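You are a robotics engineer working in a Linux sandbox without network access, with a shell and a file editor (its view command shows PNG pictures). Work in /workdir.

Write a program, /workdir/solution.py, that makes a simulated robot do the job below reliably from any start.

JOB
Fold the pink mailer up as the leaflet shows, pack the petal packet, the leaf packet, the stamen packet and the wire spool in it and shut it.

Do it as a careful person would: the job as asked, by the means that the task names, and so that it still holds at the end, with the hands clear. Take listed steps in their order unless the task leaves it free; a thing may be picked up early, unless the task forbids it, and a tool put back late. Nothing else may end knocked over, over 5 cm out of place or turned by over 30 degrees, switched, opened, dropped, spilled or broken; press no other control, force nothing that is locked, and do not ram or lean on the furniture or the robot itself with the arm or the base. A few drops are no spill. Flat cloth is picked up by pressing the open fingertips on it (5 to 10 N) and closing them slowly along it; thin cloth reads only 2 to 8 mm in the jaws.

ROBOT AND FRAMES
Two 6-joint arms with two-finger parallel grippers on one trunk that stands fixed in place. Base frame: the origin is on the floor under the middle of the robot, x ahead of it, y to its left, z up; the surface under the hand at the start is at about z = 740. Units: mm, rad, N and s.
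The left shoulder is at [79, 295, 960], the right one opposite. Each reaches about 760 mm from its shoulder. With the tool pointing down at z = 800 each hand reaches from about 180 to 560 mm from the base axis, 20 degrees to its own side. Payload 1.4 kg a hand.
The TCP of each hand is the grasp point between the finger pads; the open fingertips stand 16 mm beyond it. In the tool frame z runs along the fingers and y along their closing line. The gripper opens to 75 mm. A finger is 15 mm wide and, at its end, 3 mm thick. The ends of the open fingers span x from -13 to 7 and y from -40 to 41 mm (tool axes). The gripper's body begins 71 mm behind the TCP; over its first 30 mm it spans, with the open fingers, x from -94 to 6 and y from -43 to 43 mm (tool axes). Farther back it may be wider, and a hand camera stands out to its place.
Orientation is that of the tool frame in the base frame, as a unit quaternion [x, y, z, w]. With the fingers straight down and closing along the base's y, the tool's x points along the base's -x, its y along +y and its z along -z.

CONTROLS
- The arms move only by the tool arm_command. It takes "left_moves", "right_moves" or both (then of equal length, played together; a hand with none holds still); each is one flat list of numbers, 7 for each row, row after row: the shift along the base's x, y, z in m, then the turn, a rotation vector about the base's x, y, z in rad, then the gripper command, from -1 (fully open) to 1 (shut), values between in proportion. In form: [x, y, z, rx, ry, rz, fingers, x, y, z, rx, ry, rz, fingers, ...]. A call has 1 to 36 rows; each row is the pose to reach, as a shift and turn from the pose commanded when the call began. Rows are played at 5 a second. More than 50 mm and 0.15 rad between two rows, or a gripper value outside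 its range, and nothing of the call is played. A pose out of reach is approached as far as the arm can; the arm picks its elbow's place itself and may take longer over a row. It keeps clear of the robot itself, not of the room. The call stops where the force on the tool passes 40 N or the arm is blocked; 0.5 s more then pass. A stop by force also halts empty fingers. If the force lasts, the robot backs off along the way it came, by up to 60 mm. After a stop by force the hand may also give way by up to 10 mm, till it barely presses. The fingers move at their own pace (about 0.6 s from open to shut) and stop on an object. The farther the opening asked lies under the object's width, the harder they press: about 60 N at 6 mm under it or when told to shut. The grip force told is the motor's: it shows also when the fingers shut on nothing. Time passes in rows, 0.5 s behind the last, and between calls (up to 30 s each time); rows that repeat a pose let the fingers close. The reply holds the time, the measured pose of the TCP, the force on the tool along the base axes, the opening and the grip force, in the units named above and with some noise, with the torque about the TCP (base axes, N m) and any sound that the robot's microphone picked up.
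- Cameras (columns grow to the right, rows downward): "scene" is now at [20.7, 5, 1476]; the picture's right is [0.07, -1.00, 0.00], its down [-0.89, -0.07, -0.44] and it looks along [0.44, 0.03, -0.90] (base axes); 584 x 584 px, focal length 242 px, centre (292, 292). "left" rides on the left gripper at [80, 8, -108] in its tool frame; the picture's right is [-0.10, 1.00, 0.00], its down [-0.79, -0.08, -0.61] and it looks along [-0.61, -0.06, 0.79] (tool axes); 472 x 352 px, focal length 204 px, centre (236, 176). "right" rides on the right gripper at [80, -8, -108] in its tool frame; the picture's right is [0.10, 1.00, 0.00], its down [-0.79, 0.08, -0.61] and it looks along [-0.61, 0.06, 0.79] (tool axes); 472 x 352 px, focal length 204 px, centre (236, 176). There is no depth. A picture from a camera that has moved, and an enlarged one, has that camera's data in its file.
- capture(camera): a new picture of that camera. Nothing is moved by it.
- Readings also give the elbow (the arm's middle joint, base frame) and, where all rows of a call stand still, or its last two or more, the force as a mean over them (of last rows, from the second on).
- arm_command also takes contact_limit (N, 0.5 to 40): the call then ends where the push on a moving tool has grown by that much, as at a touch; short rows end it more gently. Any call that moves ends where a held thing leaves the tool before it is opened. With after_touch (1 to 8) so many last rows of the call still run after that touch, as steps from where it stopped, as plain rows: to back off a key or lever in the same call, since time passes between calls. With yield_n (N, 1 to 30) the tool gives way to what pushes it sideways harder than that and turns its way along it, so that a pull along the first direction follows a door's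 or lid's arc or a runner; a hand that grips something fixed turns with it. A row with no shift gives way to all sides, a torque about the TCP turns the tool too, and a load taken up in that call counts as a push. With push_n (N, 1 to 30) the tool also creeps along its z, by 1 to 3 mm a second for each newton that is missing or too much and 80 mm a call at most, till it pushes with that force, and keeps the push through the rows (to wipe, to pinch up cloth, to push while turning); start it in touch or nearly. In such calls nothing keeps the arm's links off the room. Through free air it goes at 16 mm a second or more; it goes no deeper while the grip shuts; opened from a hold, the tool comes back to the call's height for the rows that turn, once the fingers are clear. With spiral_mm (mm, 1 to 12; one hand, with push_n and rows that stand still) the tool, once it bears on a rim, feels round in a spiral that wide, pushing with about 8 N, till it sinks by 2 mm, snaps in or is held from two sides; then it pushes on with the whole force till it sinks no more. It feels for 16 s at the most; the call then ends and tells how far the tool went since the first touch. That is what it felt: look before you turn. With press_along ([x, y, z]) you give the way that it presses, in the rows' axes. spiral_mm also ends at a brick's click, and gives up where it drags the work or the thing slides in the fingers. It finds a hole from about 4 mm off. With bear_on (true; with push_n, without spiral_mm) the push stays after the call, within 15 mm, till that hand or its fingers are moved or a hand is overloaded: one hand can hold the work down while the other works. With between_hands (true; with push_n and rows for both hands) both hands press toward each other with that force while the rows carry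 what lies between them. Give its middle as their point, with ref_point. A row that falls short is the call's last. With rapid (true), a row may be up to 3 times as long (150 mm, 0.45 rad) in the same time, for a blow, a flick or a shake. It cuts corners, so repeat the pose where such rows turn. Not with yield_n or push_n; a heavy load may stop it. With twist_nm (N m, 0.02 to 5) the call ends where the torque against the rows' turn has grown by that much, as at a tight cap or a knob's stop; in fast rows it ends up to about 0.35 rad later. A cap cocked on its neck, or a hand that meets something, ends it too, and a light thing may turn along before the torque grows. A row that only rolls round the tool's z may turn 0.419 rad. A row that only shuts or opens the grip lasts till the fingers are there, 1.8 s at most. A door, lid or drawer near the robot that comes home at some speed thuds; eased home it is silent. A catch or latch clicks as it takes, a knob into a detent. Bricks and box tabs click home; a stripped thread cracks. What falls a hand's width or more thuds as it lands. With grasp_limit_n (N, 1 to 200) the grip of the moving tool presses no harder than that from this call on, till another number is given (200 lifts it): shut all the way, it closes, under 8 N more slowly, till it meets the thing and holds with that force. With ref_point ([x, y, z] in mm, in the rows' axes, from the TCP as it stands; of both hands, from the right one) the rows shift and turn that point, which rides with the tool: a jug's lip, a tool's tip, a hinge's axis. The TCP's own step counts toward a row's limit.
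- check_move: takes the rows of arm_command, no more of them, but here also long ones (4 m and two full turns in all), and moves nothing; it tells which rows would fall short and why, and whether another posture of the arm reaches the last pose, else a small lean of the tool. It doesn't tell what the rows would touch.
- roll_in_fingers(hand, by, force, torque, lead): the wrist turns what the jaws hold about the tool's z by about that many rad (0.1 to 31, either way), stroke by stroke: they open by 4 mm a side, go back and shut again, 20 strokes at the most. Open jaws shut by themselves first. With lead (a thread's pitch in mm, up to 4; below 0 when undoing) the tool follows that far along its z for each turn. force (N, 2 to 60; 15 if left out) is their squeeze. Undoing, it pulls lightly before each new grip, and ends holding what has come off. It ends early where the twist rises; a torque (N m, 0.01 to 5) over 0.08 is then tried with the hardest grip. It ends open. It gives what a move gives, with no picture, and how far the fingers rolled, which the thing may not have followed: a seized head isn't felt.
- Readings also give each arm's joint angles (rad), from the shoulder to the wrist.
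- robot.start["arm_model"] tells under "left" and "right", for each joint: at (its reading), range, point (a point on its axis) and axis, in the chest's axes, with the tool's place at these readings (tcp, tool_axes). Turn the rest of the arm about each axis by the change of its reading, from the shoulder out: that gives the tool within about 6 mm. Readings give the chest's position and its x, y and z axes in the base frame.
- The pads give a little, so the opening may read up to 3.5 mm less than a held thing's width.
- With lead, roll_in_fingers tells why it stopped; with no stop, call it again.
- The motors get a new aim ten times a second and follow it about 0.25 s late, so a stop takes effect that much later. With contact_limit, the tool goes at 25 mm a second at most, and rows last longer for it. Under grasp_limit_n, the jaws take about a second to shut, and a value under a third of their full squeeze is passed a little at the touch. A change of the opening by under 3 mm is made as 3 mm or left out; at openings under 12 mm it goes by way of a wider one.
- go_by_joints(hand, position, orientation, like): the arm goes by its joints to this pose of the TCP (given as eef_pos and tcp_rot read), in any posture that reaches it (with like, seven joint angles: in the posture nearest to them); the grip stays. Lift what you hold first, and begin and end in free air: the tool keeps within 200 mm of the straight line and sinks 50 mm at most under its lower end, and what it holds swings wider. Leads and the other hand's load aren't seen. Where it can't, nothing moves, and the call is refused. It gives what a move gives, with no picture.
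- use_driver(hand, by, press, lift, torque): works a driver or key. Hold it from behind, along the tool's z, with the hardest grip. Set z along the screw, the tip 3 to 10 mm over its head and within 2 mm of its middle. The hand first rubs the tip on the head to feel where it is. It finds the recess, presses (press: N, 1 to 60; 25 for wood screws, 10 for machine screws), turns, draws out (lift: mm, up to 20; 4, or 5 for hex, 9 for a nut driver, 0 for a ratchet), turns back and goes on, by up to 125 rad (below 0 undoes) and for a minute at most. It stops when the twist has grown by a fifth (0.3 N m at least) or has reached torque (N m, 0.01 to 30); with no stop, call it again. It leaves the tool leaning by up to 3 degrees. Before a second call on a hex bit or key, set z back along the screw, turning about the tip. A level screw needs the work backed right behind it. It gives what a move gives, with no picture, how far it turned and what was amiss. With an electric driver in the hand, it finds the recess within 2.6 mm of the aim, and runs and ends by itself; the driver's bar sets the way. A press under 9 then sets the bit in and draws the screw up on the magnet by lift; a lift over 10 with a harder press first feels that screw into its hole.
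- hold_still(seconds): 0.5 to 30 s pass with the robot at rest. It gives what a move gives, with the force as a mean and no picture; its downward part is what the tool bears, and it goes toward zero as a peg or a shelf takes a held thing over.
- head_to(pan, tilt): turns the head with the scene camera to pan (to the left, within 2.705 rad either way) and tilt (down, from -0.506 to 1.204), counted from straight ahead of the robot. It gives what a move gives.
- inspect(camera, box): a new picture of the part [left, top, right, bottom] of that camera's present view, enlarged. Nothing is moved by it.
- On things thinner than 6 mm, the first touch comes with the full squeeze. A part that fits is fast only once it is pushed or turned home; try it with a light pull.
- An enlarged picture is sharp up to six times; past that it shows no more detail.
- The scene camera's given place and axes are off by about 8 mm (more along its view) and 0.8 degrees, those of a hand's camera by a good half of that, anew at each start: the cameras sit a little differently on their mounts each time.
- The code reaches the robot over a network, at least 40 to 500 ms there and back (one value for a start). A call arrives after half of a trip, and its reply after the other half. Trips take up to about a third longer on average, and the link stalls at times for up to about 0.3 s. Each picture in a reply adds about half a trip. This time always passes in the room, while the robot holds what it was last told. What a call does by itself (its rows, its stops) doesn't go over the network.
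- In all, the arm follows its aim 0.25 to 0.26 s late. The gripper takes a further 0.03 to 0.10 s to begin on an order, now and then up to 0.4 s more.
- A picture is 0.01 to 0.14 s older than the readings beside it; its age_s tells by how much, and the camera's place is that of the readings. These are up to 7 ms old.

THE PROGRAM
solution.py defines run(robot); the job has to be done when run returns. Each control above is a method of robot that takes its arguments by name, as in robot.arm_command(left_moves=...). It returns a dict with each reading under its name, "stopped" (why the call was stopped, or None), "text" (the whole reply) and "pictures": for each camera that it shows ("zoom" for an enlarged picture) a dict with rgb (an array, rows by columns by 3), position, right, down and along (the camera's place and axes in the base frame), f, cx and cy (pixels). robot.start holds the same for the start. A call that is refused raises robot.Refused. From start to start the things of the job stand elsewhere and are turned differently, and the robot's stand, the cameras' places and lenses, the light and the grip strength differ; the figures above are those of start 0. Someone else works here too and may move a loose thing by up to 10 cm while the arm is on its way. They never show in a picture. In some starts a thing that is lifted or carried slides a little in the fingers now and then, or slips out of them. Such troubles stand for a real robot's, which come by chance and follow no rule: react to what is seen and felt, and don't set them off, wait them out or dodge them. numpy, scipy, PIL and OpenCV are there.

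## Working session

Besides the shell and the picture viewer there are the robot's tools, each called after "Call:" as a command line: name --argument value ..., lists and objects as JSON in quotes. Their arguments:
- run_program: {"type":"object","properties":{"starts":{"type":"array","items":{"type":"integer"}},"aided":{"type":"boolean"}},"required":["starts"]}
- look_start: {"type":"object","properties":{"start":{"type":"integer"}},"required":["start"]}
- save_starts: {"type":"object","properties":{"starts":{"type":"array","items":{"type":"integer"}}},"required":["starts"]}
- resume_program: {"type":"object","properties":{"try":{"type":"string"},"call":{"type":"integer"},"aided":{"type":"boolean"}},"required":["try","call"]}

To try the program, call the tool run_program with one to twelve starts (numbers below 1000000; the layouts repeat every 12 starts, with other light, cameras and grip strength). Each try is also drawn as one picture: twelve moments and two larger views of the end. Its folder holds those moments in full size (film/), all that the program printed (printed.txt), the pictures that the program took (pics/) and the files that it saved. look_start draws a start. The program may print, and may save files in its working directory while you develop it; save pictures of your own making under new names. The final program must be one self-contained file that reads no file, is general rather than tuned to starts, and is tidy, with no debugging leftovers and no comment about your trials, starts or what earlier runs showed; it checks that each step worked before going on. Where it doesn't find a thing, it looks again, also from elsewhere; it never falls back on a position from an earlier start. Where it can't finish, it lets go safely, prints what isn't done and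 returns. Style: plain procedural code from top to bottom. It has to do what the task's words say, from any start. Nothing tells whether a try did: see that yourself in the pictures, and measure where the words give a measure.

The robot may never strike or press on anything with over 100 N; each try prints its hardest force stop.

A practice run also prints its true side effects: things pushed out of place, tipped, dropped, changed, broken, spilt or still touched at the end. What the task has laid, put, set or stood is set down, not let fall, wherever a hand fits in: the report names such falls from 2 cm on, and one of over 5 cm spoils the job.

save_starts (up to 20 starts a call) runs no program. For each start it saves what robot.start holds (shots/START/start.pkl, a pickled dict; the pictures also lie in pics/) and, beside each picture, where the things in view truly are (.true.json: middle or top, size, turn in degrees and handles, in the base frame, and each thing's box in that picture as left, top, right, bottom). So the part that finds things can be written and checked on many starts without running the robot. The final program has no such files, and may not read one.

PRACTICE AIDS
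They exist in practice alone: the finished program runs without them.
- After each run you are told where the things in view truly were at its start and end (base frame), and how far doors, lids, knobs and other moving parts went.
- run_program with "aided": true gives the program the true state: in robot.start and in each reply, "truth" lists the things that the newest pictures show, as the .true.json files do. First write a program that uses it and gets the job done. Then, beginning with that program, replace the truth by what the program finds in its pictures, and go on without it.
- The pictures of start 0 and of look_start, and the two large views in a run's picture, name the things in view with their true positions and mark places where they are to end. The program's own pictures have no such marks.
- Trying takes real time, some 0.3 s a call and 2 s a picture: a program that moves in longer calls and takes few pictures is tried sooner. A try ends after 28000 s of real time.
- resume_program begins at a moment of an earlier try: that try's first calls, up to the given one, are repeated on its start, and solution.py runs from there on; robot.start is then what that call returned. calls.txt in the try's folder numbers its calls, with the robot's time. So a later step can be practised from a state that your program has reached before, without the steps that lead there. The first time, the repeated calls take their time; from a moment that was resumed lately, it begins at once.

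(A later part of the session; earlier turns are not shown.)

Call:
run_program --starts '[0,5,3,6]' --aided true

```text
start 0: the program ran to its end; ended at 649 s after 289 calls; force stops 0; side effects: none; picture: runs/048_start0/film.png
truly, at the start (base frame, mm): pink mailer middle [365.0, 81.0, 741.0], turned -89.0 degrees; petal packet middle [385.0, 404.0, 749.0], turned -99.0 degrees; pink mailer inside top [369.0, 81.0, 743.0], turned -89.0 degrees; leaf packet middle [489.0, 312.0, 748.0], turned 140.0 degrees; stamen packet middle [276.0, -341.0, 748.0], turned 123.0 degrees; wire spool middle [445.0, -329.0, 748.0], turned -89.0 degrees; pink mailer left outer wall middle [362.0, 211.0, 741.0], turned to -0.0 degrees (shut 90.0, open 0.0); pink mailer left wall top middle [361.0, 246.0, 741.0], turned to 0.0 degrees (shut 90.0, open 0.0); pink mailer left front ear middle [276.0, 199.0, 741.0], turned to -0.0 degrees (shut 90.0, open 0.0); pink mailer left inner wall middle [361.0, 280.0, 741.0], turned to 0.0 degrees (shut 90.0, open 0.0); pink mailer left back ear middle [449.0, 203.0, 741.0], turned to 0.0 degrees (shut 90.0, open 0.0); pink mailer right front ear middle [282.0, -41.0, 741.0], turned to -0.0 degrees (shut 90.0, open 0.0); pink mailer front wall middle [278.0, 79.0, 741.0], turned to 0.0 degrees (shut 90.0, open 0.0); pink mailer right wall top middle [369.0, -84.0, 741.0], turned to 0.0 degrees (shut 90.0, open 0.0); pink mailer right outer wall middle [368.0, -49.0, 741.0], turned to -0.0 degrees (shut 90.0, open 0.0); pink mailer right inner wall middle [370.0, -118.0, 741.0], turned to 0.0 degrees (shut 90.0, open 0.0)
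truly, at the end (base frame, mm): pink mailer middle [399.0, 3.0, 741.0], turned -90.0 degrees; petal packet middle [354.0, 445.0, 749.0], turned 179.0 degrees; pink mailer inside top [403.0, 3.0, 743.0], turned -90.0 degrees; leaf packet middle [458.0, 451.0, 748.0], turned -180.0 degrees; stamen packet middle [350.0, -436.0, 748.0], turned 180.0 degrees; wire spool middle [454.0, -439.0, 748.0], turned -60.0 degrees; pink mailer right inner wall middle [398.0, -196.0, 742.0], turned to 0.0 degrees (shut 90.0, open 0.0); pink mailer left inner wall middle [401.0, 202.0, 742.0], turned to 0.2 degrees (shut 90.0, open 0.0); pink mailer right wall top middle [398.0, -162.0, 742.0], turned to 0.1 degrees (shut 90.0, open 0.0); pink mailer left wall top middle [400.0, 168.0, 742.0], turned to -0.2 degrees (shut 90.0, open 0.0); pink mailer right front ear middle [337.0, -116.0, 771.0], turned to -0.6 degrees (shut 90.0, open 0.0); pink mailer left front ear middle [339.0, 123.0, 771.0], turned to -0.6 degrees (shut 90.0, open 0.0); pink mailer right outer wall middle [398.0, -127.0, 742.0], turned to 0.1 degrees (shut 90.0, open 0.0); pink mailer right lid wing middle [495.0, -108.0, 853.0], turned to 5.6 degrees (shut 90.0, open 0.0); pink mailer left outer wall middle [400.0, 133.0, 742.0], turned to 0.4 degrees (shut 90.0, open 0.0); pink mailer left lid wing middle [499.0, 113.0, 852.0], turned to 0.1 degrees (shut 90.0, open 0.0)
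truly, parts that move: pink mailer left outer wall turns from 90 (shut) to 0 (open) degrees: -0 at the start, -0.2 to 0.8 on the way, 0.4 at the end; pink mailer left wall top turns from 90 (shut) to 0 (open) degrees: 0 at the start, -0.2 to 0.1 on the way, -0.2 at the end; pink mailer left front ear turns from 90 (shut) to 0 (open) degrees: -0 at the start, -9.8 to 0.1 on the way, -0.6 at the end; pink mailer left inner wall turns from 90 (shut) to 0 (open) degrees: 0 at the start, 0 to 0.3 on the way, 0.2 at the end; pink mailer left back ear turns from 90 (shut) to 0 (open) degrees: 0 at the start, -44 to 152.4 on the way, 89.3 at the end; pink mailer right front ear turns from 90 (shut) to 0 (open) degrees: -0 at the start, -9.8 to 0.5 on the way, -0.6 at the end; pink mailer front wall turns from 90 (shut) to 0 (open) degrees: 0 at the start, 0 to 139.7 on the way, 81.9 at the end; pink mailer right wall top turns from 90 (shut) to 0 (open) degrees: 0 at the start, 0 to 0.2 on the way, 0.1 at the end

start 5: the program ran to its end; ended at 577 s after 296 calls; force stops 0; side effects: none; picture: runs/048_start5/film.png
truly, at the start (base frame, mm): pink mailer middle [375.0, 28.0, 741.0], turned -63.0 degrees; petal packet middle [414.0, 375.0, 749.0], turned 166.0 degrees; pink mailer inside top [379.0, 29.0, 743.0], turned -63.0 degrees; leaf packet middle [560.0, 277.0, 748.0], turned -22.0 degrees; stamen packet middle [419.0, -349.0, 748.0], turned -17.0 degrees; wire spool middle [609.0, -137.0, 748.0], turned 54.0 degrees; pink mailer left wall top middle [300.0, 174.0, 741.0], turned to 0.0 degrees (shut 90.0, open 0.0); pink mailer left inner wall middle [284.0, 205.0, 741.0], turned to 0.0 degrees (shut 90.0, open 0.0); pink mailer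 left outer wall middle [315.0, 143.0, 741.0], turned to -0.0 degrees (shut 90.0, open 0.0); pink mailer left back ear middle [397.0, 174.0, 741.0], turned to 0.0 degrees (shut 90.0, open 0.0); pink mailer left front ear middle [243.0, 95.0, 741.0], turned to -0.0 degrees (shut 90.0, open 0.0); pink mailer left lid wing middle [480.0, 206.0, 741.0], turned to 0.0 degrees (shut 90.0, open 0.0); pink mailer right front ear middle [353.0, -119.0, 741.0], turned to -0.0 degrees (shut 90.0, open 0.0); pink mailer back wall middle [453.0, 68.0, 741.0], turned to -0.0 degrees (shut 90.0, open 0.0); pink mailer front wall middle [297.0, -13.0, 741.0], turned to 0.0 degrees (shut 90.0, open 0.0); pink mailer right outer wall middle [435.0, -88.0, 741.0], turned to -0.0 degrees (shut 90.0, open 0.0)
truly, at the end (base frame, mm): pink mailer middle [410.0, -11.0, 741.0], turned -91.0 degrees; petal packet middle [362.0, 429.0, 749.0], turned 179.0 degrees; pink mailer inside top [414.0, -11.0, 743.0], turned -91.0 degrees; leaf packet middle [479.0, 432.0, 748.0], turned 1.0 degrees; stamen packet middle [365.0, -452.0, 748.0], turned -2.0 degrees; wire spool middle [468.0, -453.0, 748.0], turned 83.0 degrees; pink mailer left inner wall middle [412.0, 188.0, 742.0], turned to 0.3 degrees (shut 90.0, open 0.0); pink mailer right inner wall middle [408.0, -210.0, 742.0], turned to 0.0 degrees (shut 90.0, open 0.0); pink mailer left wall top middle [412.0, 154.0, 742.0], turned to -0.3 degrees (shut 90.0, open 0.0); pink mailer right wall top middle [408.0, -176.0, 742.0], turned to 0.1 degrees (shut 90.0, open 0.0); pink mailer left front ear middle [350.0, 110.0, 771.0], turned to -0.6 degrees (shut 90.0, open 0.0); pink mailer right front ear middle [348.0, -130.0, 771.0], turned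 to -0.6 degrees (shut 90.0, open 0.0); pink mailer right lid wing middle [490.0, -122.0, 857.0], turned to 5.8 degrees (shut 90.0, open 0.0); pink mailer left lid wing middle [495.0, 98.0, 857.0], turned to 0.1 degrees (shut 90.0, open 0.0); pink mailer left outer wall middle [412.0, 119.0, 742.0], turned to 0.2 degrees (shut 90.0, open 0.0); pink mailer right outer wall middle [409.0, -141.0, 742.0], turned to 0.0 degrees (shut 90.0, open 0.0)
truly, parts that move: pink mailer left wall top turns from 90 (shut) to 0 (open) degrees: 0 at the start, -1 to 0.3 on the way, -0.3 at the end; pink mailer left inner wall turns from 90 (shut) to 0 (open) degrees: 0 at the start, 0 to 1.1 on the way, 0.3 at the end; pink mailer left outer wall turns from 90 (shut) to 0 (open) degrees: -0 at the start, -0.1 to 0.8 on the way, 0.2 at the end; pink mailer left back ear turns from 90 (shut) to 0 (open) degrees: 0 at the start, -45.2 to 0.2 on the way, -20.2 at the end; pink mailer left front ear turns from 90 (shut) to 0 (open) degrees: -0 at the start, -10.6 to 0.1 on the way, -0.6 at the end; pink mailer left lid wing turns from 90 (shut) to 0 (open) degrees: 0 at the start, 0 to 0.1 on the way, 0.1 at the end; pink mailer right front ear turns from 90 (shut) to 0 (open) degrees: -0 at the start, -10.6 to 0.2 on the way, -0.6 at the end; pink mailer back wall turns from 90 (shut) to 0 (open) degrees: -0 at the start, -0 to 152.5 on the way, 76.7 at the end

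start 3: the program ran to its end; ended at 726 s after 328 calls; force stops 0; side effects: none; picture: runs/048_start3/film.png
truly, at the start (base frame, mm): pink mailer middle [392.0, 37.0, 741.0], turned 115.0 degrees; petal packet middle [334.0, 346.0, 749.0], turned 26.0 degrees; pink mailer inside top [388.0, 35.0, 743.0], turned 115.0 degrees; leaf packet middle [482.0, 262.0, 748.0], turned 82.0 degrees; stamen packet middle [596.0, -251.0, 748.0], turned -68.0 degrees; wire spool middle [393.0, -253.0, 748.0], turned 167.0 degrees; pink mailer left back ear middle [365.0, -108.0, 741.0], turned to 0.0 degrees (shut 90.0, open 0.0); pink mailer left lid wing middle [281.0, -137.0, 741.0], turned to 0.0 degrees (shut 90.0, open 0.0); pink mailer back wall middle [312.0, 0.0, 741.0], turned to -0.0 degrees (shut 90.0, open 0.0); pink mailer lid middle [234.0, -37.0, 741.0], turned to -0.0 degrees (shut 90.0, open 0.0); pink mailer left outer wall middle [447.0, -81.0, 741.0], turned to -0.0 degrees (shut 90.0, open 0.0); pink mailer right outer wall middle [337.0, 155.0, 741.0], turned to -0.0 degrees (shut 90.0, open 0.0); pink mailer right wall top middle [322.0, 186.0, 741.0], turned to 0.0 degrees (shut 90.0, open 0.0); pink mailer right back ear middle [263.0, 109.0, 741.0], turned to 0.0 degrees (shut 90.0, open 0.0); pink mailer left wall top middle [462.0, -112.0, 741.0], turned to 0.0 degrees (shut 90.0, open 0.0); pink mailer right inner wall middle [307.0, 217.0, 741.0], turned to 0.0 degrees (shut 90.0, open 0.0)
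truly, at the end (base frame, mm): pink mailer middle [413.0, 10.0, 741.0], turned -89.0 degrees; petal packet middle [358.0, 450.0, 749.0], turned 1.0 degrees; pink mailer inside top [417.0, 10.0, 743.0], turned -89.0 degrees; leaf packet middle [462.0, 453.0, 748.0], turned 1.0 degrees; stamen packet middle [362.0, -433.0, 748.0], turned -180.0 degrees; wire spool middle [476.0, -431.0, 748.0], turned -163.0 degrees; pink mailer right inner wall middle [416.0, -189.0, 742.0], turned to -0.1 degrees (shut 90.0, open 0.0); pink mailer left inner wall middle [409.0, 209.0, 742.0], turned to -0.0 degrees (shut 90.0, open 0.0); pink mailer right wall top middle [415.0, -155.0, 742.0], turned to 0.1 degrees (shut 90.0, open 0.0); pink mailer left wall top middle [410.0, 175.0, 742.0], turned to -0.0 degrees (shut 90.0, open 0.0); pink mailer right front ear middle [353.0, -111.0, 771.0], turned to -0.7 degrees (shut 90.0, open 0.0); pink mailer left front ear middle [349.0, 129.0, 771.0], turned to -0.7 degrees (shut 90.0, open 0.0); pink mailer right outer wall middle [415.0, -120.0, 742.0], turned to 0.1 degrees (shut 90.0, open 0.0); pink mailer left outer wall middle [410.0, 140.0, 742.0], turned to 0.2 degrees (shut 90.0, open 0.0); pink mailer right lid wing middle [510.0, -98.0, 853.0], turned to 5.8 degrees (shut 90.0, open 0.0); pink mailer left lid wing middle [508.0, 122.0, 852.0], turned to 0.2 degrees (shut 90.0, open 0.0)
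truly, parts that move: pink mailer left back ear turns from 90 (shut) to 0 (open) degrees: 0 at the start, -42.5 to 150.4 on the way, 88.2 at the end; pink mailer left lid wing turns from 90 (shut) to 0 (open) degrees: 0 at the start, 0 to 0.2 on the way, 0.2 at the end; pink mailer back wall turns from 90 (shut) to 0 (open) degrees: -0 at the start, -0.1 to 151.9 on the way, 69 at the end; pink mailer lid turns from 90 (shut) to 0 (open) degrees: -0 at the start, -3.9 to 3.9 on the way, 0 at the end; pink mailer left outer wall turns from 90 (shut) to 0 (open) degrees: -0 at the start, -0 to 0.8 on the way, 0.2 at the end; pink mailer right outer wall turns from 90 (shut) to 0 (open) degrees: -0 at the start, -0 to 1.3 on the way, 0.1 at the end; pink mailer right wall top turns from 90 (shut) to 0 (open) degrees: 0 at the start, 0 to 0.3 on the way, 0.1 at the end; pink mailer right back ear turns from 90 (shut) to 0 (open) degrees: 0 at the start, -42.5 to 151.3 on the way, 88.4 at the end

start 6: the program ran to its end; ended at 683 s after 306 calls; force stops 0; side effects: none; picture: runs/048_start6/film.png
truly, at the start (base frame, mm): pink mailer middle [472.0, -49.0, 741.0], turned -109.0 degrees; petal packet middle [362.0, 204.0, 749.0], turned 80.0 degrees; pink mailer inside top [476.0, -50.0, 743.0], turned -109.0 degrees; leaf packet middle [599.0, 268.0, 748.0], turned -51.0 degrees; stamen packet middle [490.0, -348.0, 748.0], turned 105.0 degrees; wire spool middle [378.0, -328.0, 748.0], turned -147.0 degrees; pink mailer right front ear middle [351.0, -134.0, 741.0], turned to -0.0 degrees (shut 90.0, open 0.0); pink mailer right outer wall middle [429.0, -172.0, 741.0], turned to -0.0 degrees (shut 90.0, open 0.0); pink mailer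 right wall top middle [418.0, -205.0, 741.0], turned to 0.0 degrees (shut 90.0, open 0.0); pink mailer right inner wall middle [406.0, -237.0, 741.0], turned to 0.0 degrees (shut 90.0, open 0.0); pink mailer left front ear middle [430.0, 93.0, 741.0], turned to -0.0 degrees (shut 90.0, open 0.0); pink mailer front wall middle [389.0, -20.0, 741.0], turned to 0.0 degrees (shut 90.0, open 0.0); pink mailer right back ear middle [514.0, -191.0, 741.0], turned to 0.0 degrees (shut 90.0, open 0.0); pink mailer left outer wall middle [515.0, 74.0, 741.0], turned to -0.0 degrees (shut 90.0, open 0.0); pink mailer back wall middle [555.0, -78.0, 741.0], turned to -0.0 degrees (shut 90.0, open 0.0); pink mailer left wall top middle [527.0, 106.0, 741.0], turned to 0.0 degrees (shut 90.0, open 0.0)
truly, at the end (base frame, mm): pink mailer middle [430.0, 9.0, 741.0], turned -90.0 degrees; petal packet middle [475.0, 453.0, 749.0], turned 0.0 degrees; pink mailer inside top [434.0, 9.0, 743.0], turned -90.0 degrees; leaf packet middle [369.0, 452.0, 748.0], turned 0.0 degrees; stamen packet middle [371.0, -432.0, 748.0], turned 0.0 degrees; wire spool middle [482.0, -431.0, 748.0], turned -117.0 degrees; pink mailer right inner wall middle [431.0, -190.0, 742.0], turned to -0.0 degrees (shut 90.0, open 0.0); pink mailer left inner wall middle [429.0, 209.0, 742.0], turned to 0.4 degrees (shut 90.0, open 0.0); pink mailer right wall top middle [431.0, -155.0, 742.0], turned to 0.0 degrees (shut 90.0, open 0.0); pink mailer left wall top middle [429.0, 174.0, 742.0], turned to -0.4 degrees (shut 90.0, open 0.0); pink mailer right front ear middle [369.0, -111.0, 771.0], turned to -0.7 degrees (shut 90.0, open 0.0); pink mailer left front ear middle [368.0, 129.0, 771.0], turned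 to -0.7 degrees (shut 90.0, open 0.0); pink mailer right outer wall middle [431.0, -121.0, 742.0], turned to 0.1 degrees (shut 90.0, open 0.0); pink mailer left outer wall middle [430.0, 139.0, 742.0], turned to 0.3 degrees (shut 90.0, open 0.0); pink mailer right lid wing middle [527.0, -100.0, 853.0], turned to 5.8 degrees (shut 90.0, open 0.0); pink mailer left lid wing middle [528.0, 120.0, 852.0], turned to 0.2 degrees (shut 90.0, open 0.0)
truly, parts that move: pink mailer right front ear turns from 90 (shut) to 0 (open) degrees: -0 at the start, -7.7 to 0.5 on the way, -0.7 at the end; pink mailer right outer wall turns from 90 (shut) to 0 (open) degrees: -0 at the start, -0 to 0.9 on the way, 0.1 at the end; pink mailer right wall top turns from 90 (shut) to 0 (open) degrees: 0 at the start, 0 to 0.1 on the way, 0 at the end; pink mailer right inner wall turns from 90 (shut) to 0 (open) degrees: 0 at the start, 0 to 0 on the way, -0 at the end; pink mailer left front ear turns from 90 (shut) to 0 (open) degrees: -0 at the start, -7.7 to 0.1 on the way, -0.7 at the end; pink mailer front wall turns from 90 (shut) to 0 (open) degrees: 0 at the start, 0 to 138.6 on the way, 81.3 at the end; pink mailer right back ear turns from 90 (shut) to 0 (open) degrees: 0 at the start, -42.8 to 12.2 on the way, 8.3 at the end; pink mailer left outer wall turns from 90 (shut) to 0 (open) degrees: -0 at the start, -0.3 to 1.4 on the way, 0.3 at the end
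```

```bash
cd /workdir && for s in 0 5 3 6; do echo == $s; grep -E "EAR|LAG|get_under" runs/048_start$s/log.txt | cut -c1-200; done
```

```text
== 0
  #160 get_under_front:8 r(85,-86,8) e(5,2,2) g75 f2 l(-83,-113,39) e(-3,1,-2) g75 f3 | 
  #161 get_under_front:10 r(80,-88,3) e(0,-3,1) g65 f21 | 
  #162 get_under_front:12 r(78,-88,12) e(-2,-6,1) g60 f20 | F=16
  #163 get_under_front:15 l(-79,-88,41) e(1,1,1) g75 f3 | 
  #164 get_under_front:16 r(83,-75,61) e(3,-1,-2) g75 f3 | F=6 y=44
  EAR 30 Rbe=34 K=86 r42 h19 n-8
  EAR 50 Rbe=21 K=83 r39 h18 n20
  EAR 70 Rbe=21 K=83 r33 h16 n31
  EAR 100 Rbe=21 K=83 r13 h19 n40
  EAR 128 Rbe=21 K=83 r-14 h30 n35
  EAR 146 Rbe=21 K=83 r-26 h32 n29
  EAR 30 Rbe=34 K=82 r40 h21 n-9
  EAR 50 Rbe=51 K=83 r41 h21 n-9
  EAR 70 Rbe=29 K=81 r36 h19 n27
  EAR 100 Rbe=29 K=81 r18 h24 n36
  EAR 128 Rbe=29 K=81 r-9 h32 n37
  EAR 146 Rbe=29 K=81 r-20 h32 n34
  EAR 30 Lbe=24 K=81 r37 h19 n-8
  EAR 50 Lbe=40 K=81 r36 h20 n-5
  EAR 70 Lbe=62 K=81 r35 h21 n-5
  EAR 100 Lbe=98 K=87 r30 h26 n-3
  EAR 128 Lbe=135 K=70 r38 h23 n-2
  EAR 146 Lbe=152 K=68 r40 h26 n-3
LAG (-10,-166,256,-634,-138,33) (0,-3,7,-23,-1,7)
LAG (12,172,-265,636,133,-47) (0,0,0,21,6,0)
LAG (-13,-176,271,-624,-132,43) (0,-4,1,-36,-7,4)
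LAG (15,178,-266,633,133,-48) (0,2,-5,22,4,-2)
== 5
  #167 get_under_front:8 r(83,-87,7) e(3,1,1) g75 f1 l(-84,-116,39) e(-4,-1,-2) g75 f3 | 
  #168 get_under_front:10 r(80,-91,2) e(0,-6,0) g63 f22 | 
  #169 get_under_front:12 r(79,-90,11) e(-1,-8,0) g58 f20 | F=17
  #170 get_under_front:15 l(-79,-89,41) e(1,0,1) g75 f3 | 
  #171 get_under_front:16 r(83,-76,60) e(3,-2,-3) g75 f2 | F=6 y=32
  EAR 30 Rbe=31 K=86 r38 h20 n-8
  EAR 50 Rbe=50 K=86 r39 h18 n-7
  EAR 70 Rbe=68 K=86 r38 h20 n-6
  EAR 100 Rbe=98 K=86 r38 h21 n-2
  EAR 128 Rbe=132 K=75 r39 h22 n-3
  EAR 146 Rbe=152 K=75 r40 h24 n-5
  EAR 30 Lbe=-20 K=76 r30 h30 n29
  EAR 50 Lbe=-20 K=76 r19 h14 n41
  EAR 70 Lbe=-20 K=76 r8 h19 n41
  EAR 100 Lbe=-20 K=76 r-13 h23 n36
  EAR 128 Lbe=-20 K=76 r-31 h34 n15
  EAR 146 Lbe=-20 K=76 r-36 h33 n4
  EAR 30 Lbe=-20 K=77 r30 h31 n30
  EAR 50 Lbe=-20 K=77 r17 h11 n46
  EAR 70 Lbe=-20 K=77 r6 h18 n43
  EAR 100 Lbe=-20 K=77 r-14 h24 n36
  EAR 128 Lbe=-20 K=77 r-32 h34 n17
  EAR 146 Lbe=-20 K=77 r-35 h33 n5
LAG (-13,-166,256,-610,-157,31) (0,-6,8,-38,0,8)
LAG (15,173,-268,632,149,-39) (0,2,-6,23,9,0)
LAG (-10,-172,265,-617,-154,35) (-2,-2,2,-32,-5,2)
LAG (10,172,-256,620,151,-37) (0,0,-2,19,4,0)
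== 3
  #199 get_under_front:8 r(82,-88,7) e(2,0,2) g75 f1 l(-83,-114,38) e(-3,1,-3) g75 f3 | 
  #200 get_under_front:10 r(80,-90,3) e(-0,-5,2) g65 f22 | 
  #201 get_under_front:12 r(79,-89,13) e(-1,-7,2) g60 f20 | F=17
  #202 get_under_front:15 l(-80,-88,40) e(0,1,-0) g75 f3 | 
  #203 get_under_front:16 r(82,-75,60) e(2,-1,-3) g75 f2 | F=6 x=403 y=40
  EAR 30 Rbe=29 K=85 r43 h19 n-8
  EAR 50 Rbe=48 K=86 r43 h18 n-7
  EAR 70 Rbe=28 K=83 r37 h17 n24
  EAR 100 Rbe=28 K=83 r17 h20 n36
  EAR 128 Rbe=28 K=83 r-9 h28 n35
  EAR 146 Rbe=28 K=83 r-20 h29 n32
  EAR 30 Rbe=29 K=82 r41 h20 n-8
  EAR 50 Rbe=48 K=82 r43 h18 n-7
  EAR 70 Rbe=64 K=82 r42 h20 n-6
  EAR 100 Rbe=92 K=82 r38 h21 n-4
  EAR 128 Rbe=128 K=74 r36 h23 n-4
  EAR 146 Rbe=151 K=74 r37 h27 n-5
  EAR 30 Lbe=25 K=75 r39 h19 n-6
  EAR 50 Lbe=42 K=75 r39 h19 n-4
  EAR 70 Lbe=63 K=75 r39 h20 n-4
  EAR 100 Lbe=96 K=75 r37 h21 n-4
  EAR 128 Lbe=133 K=71 r38 h25 n-3
  EAR 146 Lbe=150 K=69 r39 h26 n-4
LAG (-8,-167,263,-628,-127,33) (0,-2,2,-35,-5,4)
LAG (12,167,-263,642,125,-43) (0,0,-5,21,5,0)
LAG (-13,-166,261,-638,-128,43) (2,0,0,-17,-2,0)
LAG (12,168,-259,635,125,-41) (0,0,-2,20,4,0)
== 6
  #177 get_under_front:8 r(83,-89,7) e(3,-2,2) g75 f1 l(-85,-115,39) e(-5,0,-1) g75 f3 | 
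  #178 get_under_front:10 r(81,-88,3) e(1,-3,1) g64 f21 | 
  #179 get_under_front:12 r(78,-87,13) e(-2,-5,2) g59 f21 | F=17 x=436 y=40
  #180 get_under_front:15 l(-81,-88,40) e(-1,1,0) g75 f3 | 
  #181 get_under_front:16 r(82,-77,60) e(2,-3,-2) g75 f2 | F=6
  EAR 30 Rbe=12 K=86 r41 h16 n17
  EAR 50 Rbe=10 K=86 r33 h16 n21
  EAR 70 Rbe=10 K=86 r25 h18 n31
  EAR 100 Rbe=10 K=86 r4 h21 n36
  EAR 128 Rbe=10 K=86 r-21 h31 n28
  EAR 146 Rbe=10 K=86 r-31 h32 n20
  EAR 30 Rbe=9 K=84 r43 h17 n7
  EAR 50 Rbe=8 K=84 r34 h18 n23
  EAR 70 Rbe=8 K=84 r25 h18 n33
  EAR 100 Rbe=8 K=84 r3 h22 n36
  EAR 128 Rbe=8 K=84 r-22 h32 n27
  EAR 146 Rbe=8 K=84 r-32 h34 n19
  EAR 30 Lbe=28 K=84 r39 h17 n-7
  EAR 50 Lbe=43 K=87 r39 h20 n-6
  EAR 70 Lbe=64 K=88 r38 h19 n-5
  EAR 100 Lbe=95 K=87 r35 h24 n-1
  EAR 128 Lbe=131 K=72 r38 h23 n-2
  EAR 146 Lbe=148 K=69 r40 h25 n-2
LAG (-7,-160,276,-646,-121,23) (0,0,0,-31,-7,0)
LAG (13,163,-276,654,123,-31) (0,1,-2,19,4,0)
LAG (-13,-168,281,-642,-118,31) (0,-5,3,-37,-5,0)
LAG (12,174,-292,665,118,-27) (1,0,0,19,7,0)
```

```bash
cd /workdir && cat src/p1_core.py
```

```text
"""Folds the pink mailer as its leaflet shows, packs the three packets and the spool in it and shuts it.

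Lengths are in mm, forces in N and angles in degrees, but for the joints' angles, which are in rad.
A hand's pose is the point p between its fingertips and its tool axes R.
The mailer's frame lies on the table under the middle of its floor: X to the right, Y toward the lid, Z up.
"""
from collections import Counter

import cv2
import numpy as np
from scipy.ndimage import map_coordinates
from scipy.optimize import least_squares
from scipy.spatial.transform import Rotation

TABLE = 740.0
UP = np.array([0, 0, 1.0])
NONE = np.zeros(3)
LEFT, RIGHT = HANDS = ('left', 'right')
SIDE = {LEFT: 1, RIGHT: -1}
OTHER = {LEFT: RIGHT, RIGHT: LEFT}

world = {}   # the robot, its last reply and what is known of the cameras and the table
arms = {}    # for each hand: its arm's models and what it was last told
mailer = {}  # its place x, y, the bearing of its lid, and the angle of each panel's crease


class Setback(Exception):
    """A step did not go as planned."""


# ---------------------------------------------------------------- geometry

def vec(*values):
    return np.array(values, float)


def norm(v):
    return np.linalg.norm(v, axis=-1)


def wrap(angle, period=360):
    return (angle + period / 2) % period - period / 2


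def level(angle):
    """The level unit vector at this angle from x."""
    return vec(np.cos(np.radians(angle)), np.sin(np.radians(angle)), 0)


def turn(axis, angle):
    """The rotation by this angle about a unit axis."""
    K = np.array([[0, -axis[2], axis[1]], [axis[2], 0, -axis[0]], [-axis[1], axis[0], 0]])
    return np.eye(3) + np.sin(np.radians(angle)) * K + (1 - np.cos(np.radians(angle))) * K @ K


def to_rotvec(R):
    return Rotation.from_matrix(R).as_rotvec()


def from_rotvec(v):
    return Rotation.from_rotvec(v).as_matrix()


def tool(roll=0, toward=0, lean=0):
    """Tool axes of a hand that points down, is rolled about the vertical and then leans toward a bearing."""
    return turn(level(toward + 90), lean) @ turn(UP, roll) @ np.diag([-1., 1, -1])


# ---------------------------------------------------------------- the mailer's shape

def mirror(outline):
    return [(-X, Y) for X, Y in outline[::-1]]


def cut_blank():
    """For each panel: the panel it hangs on, a point of their crease, the way out across it, and its outline."""
    panels = {}
    for name, parent, Y, way, half in (
            ('floor', None, 0, 0, [(98.3, -56.5), (98.3, 56.5)]),
            ('front', 'floor', -56.5, -1, [(0.1, -107.5), (7.4, -110.6), (10.5, -118), (94.8, -118), (94.8, -56.5)]),
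            ('back', 'floor', 56.5, 1, [(94.8, 56.5), (94.8, 117.5), (86.8, 119.5)]),
            ('lid', 'back', 119.5, 1, [(86.8, 119.5), (86.8, 229.6)]),
            ('tuck', 'lid', 229.6, 1, [(81.8, 229.6), (81.8, 266.5), (79.2, 276), (72.2, 283.6), (62, 286.6)])):
        panels[name] = parent, vec(0, Y, 0), vec(0, way, 0), half + mirror(half)
    for h in HANDS:
        for name, parent, outline in (
                (' outer', 'floor', [(98.3, -57.8), (161.2, -57.8), (161.2, 57.8), (98.3, 57.8)]),
                (' top', h + ' outer', [(161.2, -53.8), (168, -53.8), (168, 53.8), (161.2, 53.8)]),
                (' inner', h + ' top', [(168, -53.8), (227.6, -50.4), (227.6, 50.4), (168, 53.8)]),
                (' front ear', 'front', [(94.8, -116.5), (122, -114.6), (146, -100.8), (146, -63), (142.5, -59.5),
                                         (94.8, -59.5)]),
                (' back ear', 'back', [(94.8, 59.5), (142.5, 59.5), (146, 63), (146, 101.3), (122, 115.6),
                                       (94.8, 117.5)]),
                (' wing', 'lid', [(86.8, 122), (99, 124.6), (114.2, 134.7), (126.8, 149), (140.2, 168.5),
                                  (140.2, 203.7), (86.8, 222.6)])):
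            out = vec(-SIDE[h], 0, 0)
            panels[h + name] = parent, out * outline[0][0], out, mirror(outline) if h == LEFT else outline
    return panels


PANELS = cut_blank()


def panel_poses(shape):
    """For each panel the rotation and shift that take a point of the flat blank into the base frame."""
    poses = {'floor': (turn(UP, shape['bearing'] - 90), vec(shape['x'], shape['y'], TABLE + 1.5))}
    for name, (parent, crease, out, _) in PANELS.items():
        if parent:
            R, t = poses[parent]
            folded = R @ turn((out[1], -out[0], 0), shape[name])
            poses[name] = folded, t + (R - folded) @ crease
    return poses


def on_panel(name, X, Y, angles=()):
    """A point of a panel and the normal of its inner face, with some creases at other angles than they are now."""
    R, t = panel_poses({**mailer, **dict(angles)})[name]
    return t + R @ vec(X, Y, 0), R[:, 2]


def along(X, Y, Z=0):
    """A vector of the mailer's frame in the base frame."""
    return turn(UP, mailer['bearing'] - 90) @ vec(X, Y, Z)


def at(X, Y, Z=0):
    """A point of the mailer's frame in the base frame."""
    return vec(mailer['x'], mailer['y'], TABLE) + along(X, Y, Z)


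def local(p):
    """A point of the base frame in the mailer's frame."""
    return (p - at(0, 0)) @ turn(UP, mailer['bearing'] - 90)


def aim(roll=0, toward=0, lean=0, h=LEFT):
    """tool() counted from the lid's bearing; mirrored if h is the right hand."""
    return tool(mailer['bearing'] + SIDE[h] * roll, mailer['bearing'] + SIDE[h] * toward, lean)


# ---------------------------------------------------------------- the arms

TIP = vec(0, 0, 16)                                    # the point between the fingertips, from the TCP
JOINTS = [0, 1, 3, 4, 5, 6]
STIFFNESS = vec(80, 80, 80, 10, 10, 10)                # of the motors, N m / rad
FLEX = 0.125 / STIFFNESS                               # of the links behind them, rad / N m
STICTION = vec(5.5, 20, 14.5, 12, 12, 11.5) / 1000     # how far a joint stays behind its aim
BIAS = vec(0, -2, -2, 0, 0, 0) / 1000
BACKLASH = 0.0017
WEIGHTS = vec(1.4, 1.0, 0.45, 0.4, 0.75) * 9.81
HULL = np.array([(x, y, z) for x, half, z in ((10, 56, -78), (-94, 56, -78), (98, 21, -108), (98, 21, -142))
                 for y in (-half, half)], float)       # corners of the gripper's body and of its camera


def arm_model(given):
    limits = np.array(given['range'])[JOINTS] + [0.06, -0.06]
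    limits[2, 0] = 0.3
    axes = np.array(given['axis'])[JOINTS]
    return dict(zero=np.array(given['at'])[JOINTS], limits=limits, axes=axes / norm(axes)[:, None],
                points=np.array(given['point'])[JOINTS] + 960 * UP, tcp=np.array(given['tcp']) + 960 * UP,
                R=Rotation.from_matrix(np.array(given['tool_axes']).T).as_matrix())


def corrected(model, errors):
    """The model of the arm as it is. errors: six joint offsets, the camera's mount (6) and the arm's foot (6)."""
    R, foot = from_rotvec(errors[15:]), model['points'][0]
    return dict(model, zero=model['zero'] - errors[:6], axes=model['axes'] @ R.T, R=R @ model['R'],
                points=(model['points'] - foot) @ R.T + foot + errors[12:15],
                tcp=R @ (model['tcp'] - foot) + foot + errors[12:15])


def chain(model, q):
    """The hand's pose at these joint angles, and each joint's axis and a point on it."""
    R, t, axes, points = np.eye(3), NONE, [], []
    for axis, point, angle in zip(model['axes'], model['points'], np.degrees(q - model['zero'])):
        axes.append(R @ axis)
        points.append(R @ point + t)
        R = R @ turn(axis, angle)
        t = points[-1] - R @ point
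    return R @ (model['tcp'] + model['R'] @ TIP) + t, R @ model['R'], np.array(axes), np.array(points)


def pose(model, q):
    return chain(model, q)[:2]


def torques(model, q, force, point):
    """Joint torques of a force at a point of the hand, and those of the arm's own weight."""
    p, R, axes, points = chain(model, q)
    pushing = np.cross(axes, p + R @ point - points) @ force
    centres = np.vstack([(points[1:-1] + points[2:]) / 2, points[5] + 45 * R[:, 2]])
    levers = np.array([WEIGHTS[max(j - 1, 0):] @ (centres[max(j - 1, 0):] - points[j]) for j in range(6)])
    return pushing / 1000, np.cross(levers, axes)[:, 2] / 1000


def joints_for(model, p, R, q):
    """Joint angles near q for a pose, and by how many mm and degrees they miss it. The lean gives way first."""
    low, high = model['limits'].T
    for _ in range(60):
        now, axes_now, axes, points = chain(model, q)
        miss = np.r_[p - now, 40 * to_rotvec(R @ axes_now.T)]
        J, free = np.vstack([np.cross(axes, now - points).T, 40 * axes.T]), np.ones(6, bool)
        for _ in range(3):
            step = np.linalg.solve((J * free).T @ (J * free) + (2 + miss @ miss / 20) * np.eye(6), (J * free).T @ miss)
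            stuck = ((q <= low) & (step < 0)) | ((q >= high) & (step > 0))
            if not stuck.any():
                break
            free &= ~stuck
        if abs(step).max() < 2e-5:
            break
        q = np.clip(q + step * min(1, 0.2 / abs(step).max()), low, high)
    return q, norm(miss[:3]), np.degrees(norm(miss[3:]) / 40)


def posture(h, p, R):
    """joints_for() in the arm's usual posture, from wherever the arm is now."""
    model, tries = arms[h]['true'], []
    for roll in (0, -1.5, 1.5):
        tries.append(joints_for(model, p, R, vec(model['zero'][0], 0.3, 1.6, 1.0, 1.57, roll)))
        if sum(tries[-1][1:]) < 0.2:
            break
    return min(tries, key=lambda found: sum(found[1:]))


def within_reach(h, p, R, floor=25):
    """Whether the hand can take this pose at ease, its body clear of the table and of the robot's own plate."""
    if (p + HULL @ R.T)[:, 2].min() < TABLE + floor:
        return False
    q, off, askew = posture(h, p, R)
    p, R = pose(arms[h]['read'], q)
    from_plate = norm(np.maximum(abs(p + HULL @ R.T) - (160, 450, 850), 0)).min()
    return off + askew < 0.5 and from_plate > 26 and abs(q[:, None] - arms[h]['true']['limits']).min() > 0.08


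def motor_angles(h):
    return np.array(world['reply'][h + '_joint angles'])[JOINTS]


def link_angles(h):
    """The links' angles: those read at the motors, with flex and backlash."""
    arm, q = arms[h], motor_angles(h)
    pushing, weight = torques(arm['read'], q, arm['F'], arm['at'])
    return q + FLEX * (weight - pushing) - BACKLASH * arm['way']


def where(h):
    return pose(arms[h]['true'], link_angles(h))


def opening(h):
    return world['reply'][h + '_opening']


def take_stock(h):
    """Count the arm's next moves from where it is."""
    arm, R = arms[h], Rotation.from_quat(world['reply'][h + '_tcp_rot']).as_matrix()
    arm.update(told=(world['reply'][h + '_eef_pos'] + R @ TIP, R), motors=motor_angles(h), way=np.zeros(6), F=NONE,
               at=NONE, g=opening(h))
    arm.update(q=link_angles(h), p=where(h)[0], R=where(h)[1])


def lay_rows(h, way_points, speed):
    """Rows along way points. A way point may give: a place p, a shift `by` from it, tool axes R, the opening g,
    a force F that the hand is to exert at its point `at`, a speed v (mm a row) or a number of rows n, and `swing`
    to turn the hand as its joints have it. What it leaves out stays as it was."""
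    model, last, rows = arms[h]['true'], arms[h], []
    for point in way_points:
        goal = {key: point.get(key, last[key]) for key in ('p', 'R', 'g', 'F', 'at')}
        goal['p'] = goal['p'] + point.get('by', NONE)
        q, pace = last['q'], point.get('v', speed)
        twist = to_rotvec(goal['R'] @ last['R'].T)
        swing = posture(h, goal['p'], goal['R'])[0] - q if point.get('swing') else np.zeros(6)
        length, angle = norm(goal['p'] - last['p']), max(norm(twist), abs(swing).max())
        n = point.get('n') or int(np.ceil(max(1, length / pace, angle / min(0.13, pace * 0.008))))
        parts = list(np.arange(1, n + 1) / n)
        if point is way_points[-1] and 'n' not in point and length + 200 * angle > 8 * n:
            parts[-1:] = 1 - vec(0.4, 0.12, 0) / n
        for t in parts:
            p, R = last['p'] + (goal['p'] - last['p']) * t, from_rotvec(twist * t) @ last['R']
            if point.get('swing') and t < 1:
                q = last['q'] + swing * t
                R = pose(model, q)[1]
            q, off, _ = joints_for(model, p, R, q)
            if off > 25:
                raise Setback(f'the {h} hand does not reach')
            rows.append(dict(goal, q=q, p=p, R=R, F=last['F'] + (goal['F'] - last['F']) * t))
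        last = rows[-1]
    return rows


def allow_for_softness(h, rows):
    """Give each row the motor angles that bring the soft, sticking arm to its pose with its force."""
    model, last = arms[h]['read'], arms[h]
    for row in rows:
        row['way'] = np.clip(last['way'] + (row['q'] - last['q']) / 0.0015, -1, 1)
        pushing, weight = torques(model, row['q'], row['F'], row['at'])
        motors = row['q'] + pushing / STIFFNESS + FLEX * (pushing - weight) + row['way'] * (STICTION + BACKLASH) + BIAS
        row['motors'] = np.clip(motors, model['limits'][:, 0] - 0.05, model['limits'][:, 1] + 0.05)
        row['told'] = pose(model, row['motors'])
        last = row


def change(old, new):
    """Shift (m) and turn of the TCP between two poses."""
    return np.r_[(new[0] - old[0] - (new[1] - old[1]) @ TIP) / 1000, to_rotvec(new[1] @ old[1].T)]


def move(ways, speed=30, **options):
    """Take the hands, together, along their way points; ways holds one or a list of them for each hand that moves."""
    rows = {h: lay_rows(h, way if isinstance(way, list) else [way], speed) for h, way in ways.items()}
    count = max(map(len, rows.values()))
    for h in rows:
        rows[h] += [dict(rows[h][-1]) for _ in range(count - len(rows[h]))]
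        allow_for_softness(h, rows[h])
    steps, last = [], arms
    for i in range(count):
        step = {h: rows[h][i] for h in rows}
        changes = np.array([change(last[h]['told'], step[h]['told']) for h in rows])
        parts = int(np.ceil(max(norm(changes[:, :3]).max() / 0.044, norm(changes[:, 3:]).max() / 0.135)))
        for j in range(1, parts):
            between = {h: last[h]['motors'] + (step[h]['motors'] - last[h]['motors']) * j / parts for h in rows}
            steps.append({h: dict(step[h], motors=q, told=pose(arms[h]['read'], q)) for h, q in between.items()})
        steps.append(step)
        last = step
    for i in range(0, len(steps), 36):
        play(steps[i:i + 36], options)


def play(steps, options):
    moves = {h + '_moves': [float(x) for step in steps
                            for x in (*change(arms[h]['told'], step[h]['told']), 1 - 2 * min(step[h]['g'], 75) / 75)]
             for h in steps[0]}
    reply = world['reply'] = world['robot'].arm_command(**moves, **options)
    world['clicks'][world['listening']] += (reply.get('heard') or '').count('click')
    for h, row in steps[-1].items():
        arms[h].update(row)
    if reply['stopped'] or 'short' in reply['text'] or 'reach' in reply['text']:
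        for h in steps[0]:
            take_stock(h)
        raise Setback(reply['stopped'] or 'a move fell short')


def aim_anew(h):
    """After a stop the arm's aim is only roughly known: give it one."""
    reply = world['reply']
    place = dict(position=list(reply[h + '_eef_pos']), orientation=list(reply[h + '_tcp_rot']))
    take_stock(h)
    world['reply'] = world['robot'].go_by_joints(hand=h, like=list(reply[h + '_joint angles']), **place)


def wait(seconds):
    world['reply'] = world['robot'].hold_still(seconds=seconds)


def stand_by(*hands, x=330, y=380):
    """Bring hands to where they do not hide the mailer."""
    move({h: dict(p=vec(x, SIDE[h] * y, 930), R=tool(), F=NONE, swing=True) for h in hands or HANDS}, speed=42)


def clear_view():
    """Bring the hands to where they hide nothing on the table."""
    stand_by(x=210, y=470)
```

```bash
cd /workdir && sed -n 1,250p src/p3_steps.py
```

```text
# ---------------------------------------------------------------- way points on the card

def beside(h, out, Y, Z=0):
    """A point of the mailer's frame, this far out toward a hand's side."""
    return at(-SIDE[h] * out, Y, Z)


def behind(name, X, Y, gap, angles):
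    """The point this far behind the middle of a panel's card, and the way in which a push there folds it."""
    p, normal = on_panel(name, X, Y, angles)
    return p - gap * normal, normal


def finger(p, R, g, toward=-UP):
    """The way point that brings one fingertip of the open hand to p: the one that lies farther toward a direction."""
    offset = np.sign(R[:, 1] @ toward) * g / 2
    return dict(p=p - offset * R[:, 1], R=R, g=g, at=vec(0, offset, 0))


def riding(h, name, X, Y, slant, angles=()):
    """The way point of a hand that has a panel between its jaws. It comes from its own side, and by `slant` from
    the panel's far end."""
    R, t = panel_poses({**mailer, **dict(angles)})[name]
    z, y = level(slant) * (SIDE[h], -1, 0), -SIDE[h] * UP
    return dict(p=t + R @ vec(-SIDE[h] * X, Y, 0), R=R @ np.column_stack([np.cross(y, z), y, z]), at=NONE, v=14)


def bulge(R, normal):
    """How far the last 22 mm of the shut fingers stand out from their tip in a direction."""
    x, y, z = normal @ R
    return max(abs(y) * (3 + back / 7) + max(6 * x, -(5 + 0.86 * back) * x) - back * z for back in (0, 22))


def spring(angle, length, rest=0):
    """The moment (N mm) with which a crease of this length resists, when it is folded beyond where it rests."""
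    return length * np.radians(np.clip(angle - rest, 0, 17 + 0.37 * max(angle - 17, 0)))


def drawn_back(point, distance, **more):
    """A way point on the way to another one, this far back along the fingers."""
    return dict(point, by=-distance * point['R'][:, 2], **more)


def take_panel(ways, grip, distance, g):
    """Bring open jaws round panels, along the fingers, and shut them."""
    move({h: [drawn_back(way, distance, g=g, swing=True, v=40), dict(way, v=20)] for h, way in ways.items()})
    move({h: dict(g=0, n=7) for h in ways}, grasp_limit_n=grip)


def leave(h, g, distance):
    """Way points that open the jaws and draw the hand back along its fingers."""
    return [dict(F=NONE, n=2), dict(g=g, n=3), dict(by=-distance * arms[h]['R'][:, 2], v=20)]


def expect(angles):
    """Note where creases should rest now; from here on, pictures are searched for them."""
    mailer.update(angles)
    world['creased'] |= set(angles)


# ---------------------------------------------------------------- moving the mailer

def slide_blank(x, y, bearing):
    """Press two fingertips on the flat blank and draw it toward a place."""
    missing = wrap(bearing - mailer['bearing'])
    start, end = at(0, 45), vec(x - 20 * (abs(missing) > 30), y, TABLE) + 45 * level(bearing)
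    angle = np.clip(2.3 * missing, -75, 75) * (start[0] - end[0] < 60)
    spots = {h: at(0, 15, 3) + 112 * SIDE[h] * level(90 - angle / 2) for h in HANDS}
    move({h: [dict(p=spots[h] + 60 * UP, R=tool(-60 * SIDE[h], 120 * SIDE[h], 22), g=0, at=NONE, swing=True, v=40),
              dict(p=spots[h] + 8 * UP)] for h in HANDS})
    paths = {h: [start + (end - start) * t + turn(UP, angle * t) @ (spots[h] - start) for t in np.linspace(0, 1, 9)]
             for h in HANDS}
    n = int(max(norm(path[1] - path[0]) for path in paths.values()) / 12) + 1
    move({h: [dict(p=path[0], n=2), dict(F=-3.5 * UP, n=2)]
          + [dict(p=b, F=-3.5 * UP + 1.6 * (b - a) / (norm(b - a) + 0.1), n=n) for a, b in zip(path, path[1:])]
          + [dict(n=1)] for h, path in paths.items()})
    move({h: [dict(F=NONE, n=2), dict(by=50 * UP, v=20)] for h in HANDS})
    mailer['bearing'] += 0.42 * angle
    mailer['x'], mailer['y'], _ = end - along(0, 45)


def on_front(k, angle=88, lift=0):
    """The way point of the hand that has the front wall between its jaws."""
    X, Y, *stance = arms[k]['hold']
    return dict(p=on_panel('front', X, Y, {'front': angle})[0] + lift * UP, at=NONE, F=NONE,
                R=turn(along(1, 0), 90 - angle) @ aim(*stance))


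def take_front(k, X=None):
    """Grip the front wall: with a hand that leans out to its side, or with an upright one at X."""
    Y = -89 if world['packed'] else -80.5
    arms[k]['hold'] = (-38 * SIDE[k], Y, -90 * SIDE[k], 90 * SIDE[k], 35) if X is None else (X, Y, 90)
    take_panel({k: on_front(k, min(90, mailer['front'] + 4))}, grip=40, distance=80, g=60)
    if not 0.3 < opening(k) < 8:
        raise Setback('the front wall is not between the jaws')
    arms[k]['hold'] = (local(where(k)[0])[0], *arms[k]['hold'][1:])


def carry(k, x, y, bearing):
    """Take the mailer to a place by its front wall, and hold it down there."""
    move({k: dict(on_front(k, lift=5), n=2)})
    mailer.update(x=x, y=y, bearing=bearing, front=88)
    move({k: [dict(on_front(k, lift=5), v=14), dict(on_front(k), n=2), dict(F=-8 * UP, n=2)]})
    feel_place(k)


def feel_place(k):
    """Take the mailer's place from that of the hand on its front wall."""
    p, R = where(k)
    across = R[:, 1] * np.sign(R[:, 1] @ along(0, 1))
    mailer['bearing'] = np.degrees(np.arctan2(across[1], across[0]))
    mailer['x'], mailer['y'], _ = at(0, 0) + p - on_front(k)['p']


def work_place(step):
    """Where the mailer is to lie for a step, with all of it on the table: x, y and the lid's bearing."""
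    x, margin, y, bearing = {'front': (390, 135, 40, -60), 'back': (388, 85, 48, -42), 'sides': (410, 115, 0, 0)}[step]
    return max(x, world['edge'] + margin), y, bearing


def lies_at(x, y, bearing):
    return np.hypot(mailer['x'] - x, mailer['y'] - y) < 18 and abs(wrap(mailer['bearing'] - bearing)) < 6


# ---------------------------------------------------------------- front and back wall

def pin_floor(k):
    p = at(0, 26, 3)
    move({k: [dict(p=p + 60 * UP, R=aim(90, -30, 25), g=0, at=NONE, swing=True), dict(p=p + 3 * UP, v=20)]},
         grasp_limit_n=200)
    move({k: [dict(p=p - 2 * UP, n=2), dict(F=-3 * UP, n=2), dict(F=-16 * UP, n=4)]})


def get_under_front():
    """The right hand grips the front wall's edge against a fingertip on the floor, and rolls it up a little;
    a left finger slips under it. Tells whether the grip held."""
    def rolled(angle, g):
        R = turn(along(-1, 0), angle - 2.3) @ aim(90)
        return dict(finger(at(80, -50, 3), R, g, along(0, 1)), n=1)

    flat, start = aim(90, 180, 68), rolled(0, 75)
    move({RIGHT: [drawn_back(start, 70, swing=True, n=0), drawn_back(start, 4, v=20, n=0)],
          LEFT: [dict(finger(at(-80, -135, 60), flat, 75), swing=True), dict(finger(at(-80, -129, 6), flat, 75), v=20)]})
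    move({RIGHT: [dict(start, at=0.3 * start['at'], n=2), dict(F=-22 * UP, n=5),
                  dict(rolled(0, 70), at=0.3 * start['at'], g=63, n=4)]}, grasp_limit_n=200)
    move({RIGHT: [dict(rolled(angle, 66), g=g) for angle, g in ((6, 60), (12, 60), (16, 57))]})
    held = world['reply']['right_finger_force'] > 2.5
    if held:
        move({LEFT: dict(finger(at(-80, -103, 5), flat, 75), n=4)})
    move({RIGHT: [dict(by=along(0, -7, 2), g=75, F=NONE, n=4), dict(by=along(0, 15, 50))]})
    return held


def push_front(angles, R, g, rest):
    for angle in angles:
        p, normal = behind('front', -60, -104.5, 3.5, {'front': angle})
        yield dict(finger(p, R(angle), g), F=normal * 1.2 * spring(angle, 205, rest) / 48, v=12)


def raise_front():
    """Raise the front wall with a finger that lies flat under it."""
    def flat(_):
        return aim(90, 180, 68)

    if not get_under_front():
        move({LEFT: dict(by=60 * UP)})
        return
    expect({'front': 46})
    pin_floor(RIGHT)
    move({LEFT: [*push_front((25, 35, 50, 65, 80, 95, 102), flat, 75, 0)]})
    wait(2)
    move({LEFT: [*push_front((80, 65, 50), flat, 75, 50), dict(by=along(0, -50)), dict(by=50 * UP)],
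          RIGHT: [dict(n=6), dict(F=NONE, n=2), dict(by=90 * UP)]})


def fold_front():
    """Bend the front wall well over, so that it stays upright."""
    def steeper(angle):
        return aim(90, 180, np.clip(180 - angle, 48, 55))

    rest = mailer['front']
    start = next(push_front([min(rest, 50) - 8], steeper, 0, 180))
    pin_floor(RIGHT)
    move({LEFT: [dict(start, by=along(0, -45, 50), swing=True), dict(start, by=along(0, -35)), dict(start, v=12)]})
    expect({'front': 82})
    move({LEFT: [*push_front((50, 65, 80, 100, 110, 120, 130, 138, 146), steeper, 0, rest)]})
    wait(6)
    move({LEFT: [*push_front((130, 115, 100, 85, 70), steeper, 0, 85), dict(by=along(0, -30, 70))],
          RIGHT: [dict(n=10), dict(F=NONE, n=2), dict(by=90 * UP)]})


def raise_back():
    """Lift the mailer by its front wall, lay its lid on a finger, and raise the back wall with that finger."""
    def pushing(angles, rest):
        for angle in angles:
            lever = np.interp(angle, (10, 80), (105, 80))
            p, normal = behind('back', 74, 56.5 + lever, 3, {'back': angle})
            yield dict(finger(p, turn(along(1, 0), 0.6 * max(0, angle - 25)) @ aim(0, -90, 68), 75), v=12,
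                       F=normal * (spring(angle, 205, rest) + 24 * level(angle)[0]) / lever)

    take_front(LEFT, -15)
    move({LEFT: dict(on_front(LEFT, 90, 110), v=15)})
    mailer.update(zip(('x', 'y', 'bearing'), work_place('back')))
    move({LEFT: dict(on_front(LEFT, 90, 110), v=12)})
    path = [finger(at(*p), aim(0, -90, 68), 75) for p in ((165, 168, 70), (158, 165, 6), (112, 165, 6), (76, 160, 8))]
    move({RIGHT: [dict(path[0], swing=True), dict(path[1], v=20)]})
    move({RIGHT: path[2:]}, speed=10)
    move({LEFT: [dict(on_front(LEFT, 90, 15), F=along(0, 0.7), v=15), dict(on_front(LEFT, 90), n=3), dict(n=2)]})
    feel_place(LEFT)
    inner = finger(at(-15, -28, 8), aim(90, 0, 1), 56, along(0, 1))
    move({LEFT: [dict(g=56, n=4), dict(inner, v=8), dict(by=-5 * UP, n=2), dict(F=-16 * UP, n=4)]})
    expect({'back': 56, 'lid': 5, 'left wing': 0, 'right wing': 10})
    move({RIGHT: [*pushing((20, 35, 50, 65, 80, 95, 105), 0)]})
    wait(5)
    move({RIGHT: [*pushing((90, 75, 62), 65), dict(by=along(85, 0), F=NONE)]})
    move({LEFT: leave(LEFT, 56, 85)})


def fold_back():
    """Pin the left side of the blank and bend the back wall well over, so that it stays upright."""
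    def pushing(lever, angles, rest):
        for angle in angles:
            p, normal = behind('back', 5, 56.5 + lever, 5, {'back': angle})
            yield dict(p=p, R=aim(45, -45, np.interp(angle, (60, 85, 110, 140), (72, 64, 50, 35))), g=0, v=12,
                       F=normal * 1.2 * (spring(angle, 205, rest) + 24 * level(angle)[0]) / lever)

    rest = mailer['back']
    start = dict(next(pushing(92, [min(rest, 60) - 6], 180)), F=NONE)
    move({RIGHT: [dict(p=at(165, 160, 60), R=aim(30, -60, 66), g=0, at=NONE, swing=True),
                  dict(p=at(25, 185, 55), R=start['R']), start],
          LEFT: [dict(p=at(-198, -10, 55), R=aim(), g=52, at=NONE, swing=True), dict(p=at(-198, -10, 8), v=20),
                 dict(by=-6 * UP, n=2), dict(F=-20 * UP, n=4)]}, grasp_limit_n=200)
    expect({'back': 92, 'left back ear': -24, 'right back ear': -24})
    move({RIGHT: [*pushing(92, (55, 70, 85, 100, 110, 120, 130, 138), rest)]})
    wait(2)
    move({RIGHT: [*pushing(92, (120, 105, 90, 70), 80), *pushing(56, [64], 80)]})
    move({RIGHT: [*pushing(56, (85, 100, 115, 130, 140, 150, 160), 70)]})
    wait(4)
    move({RIGHT: dict(F=1.5 * arms[RIGHT]['F'], n=4)})
    wait(8)
    move({RIGHT: [*pushing(56, (140, 120, 105, 90, 75), 92), dict(by=along(60, 50, 30), F=NONE)]})
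    move({LEFT: [dict(F=NONE, n=2), dict(by=along(-10, 0, 80))]})


def bring(step):
    take_front(LEFT, -15)
    carry(LEFT, *work_place(step))
    move({LEFT: leave(LEFT, 56, 85)})
```

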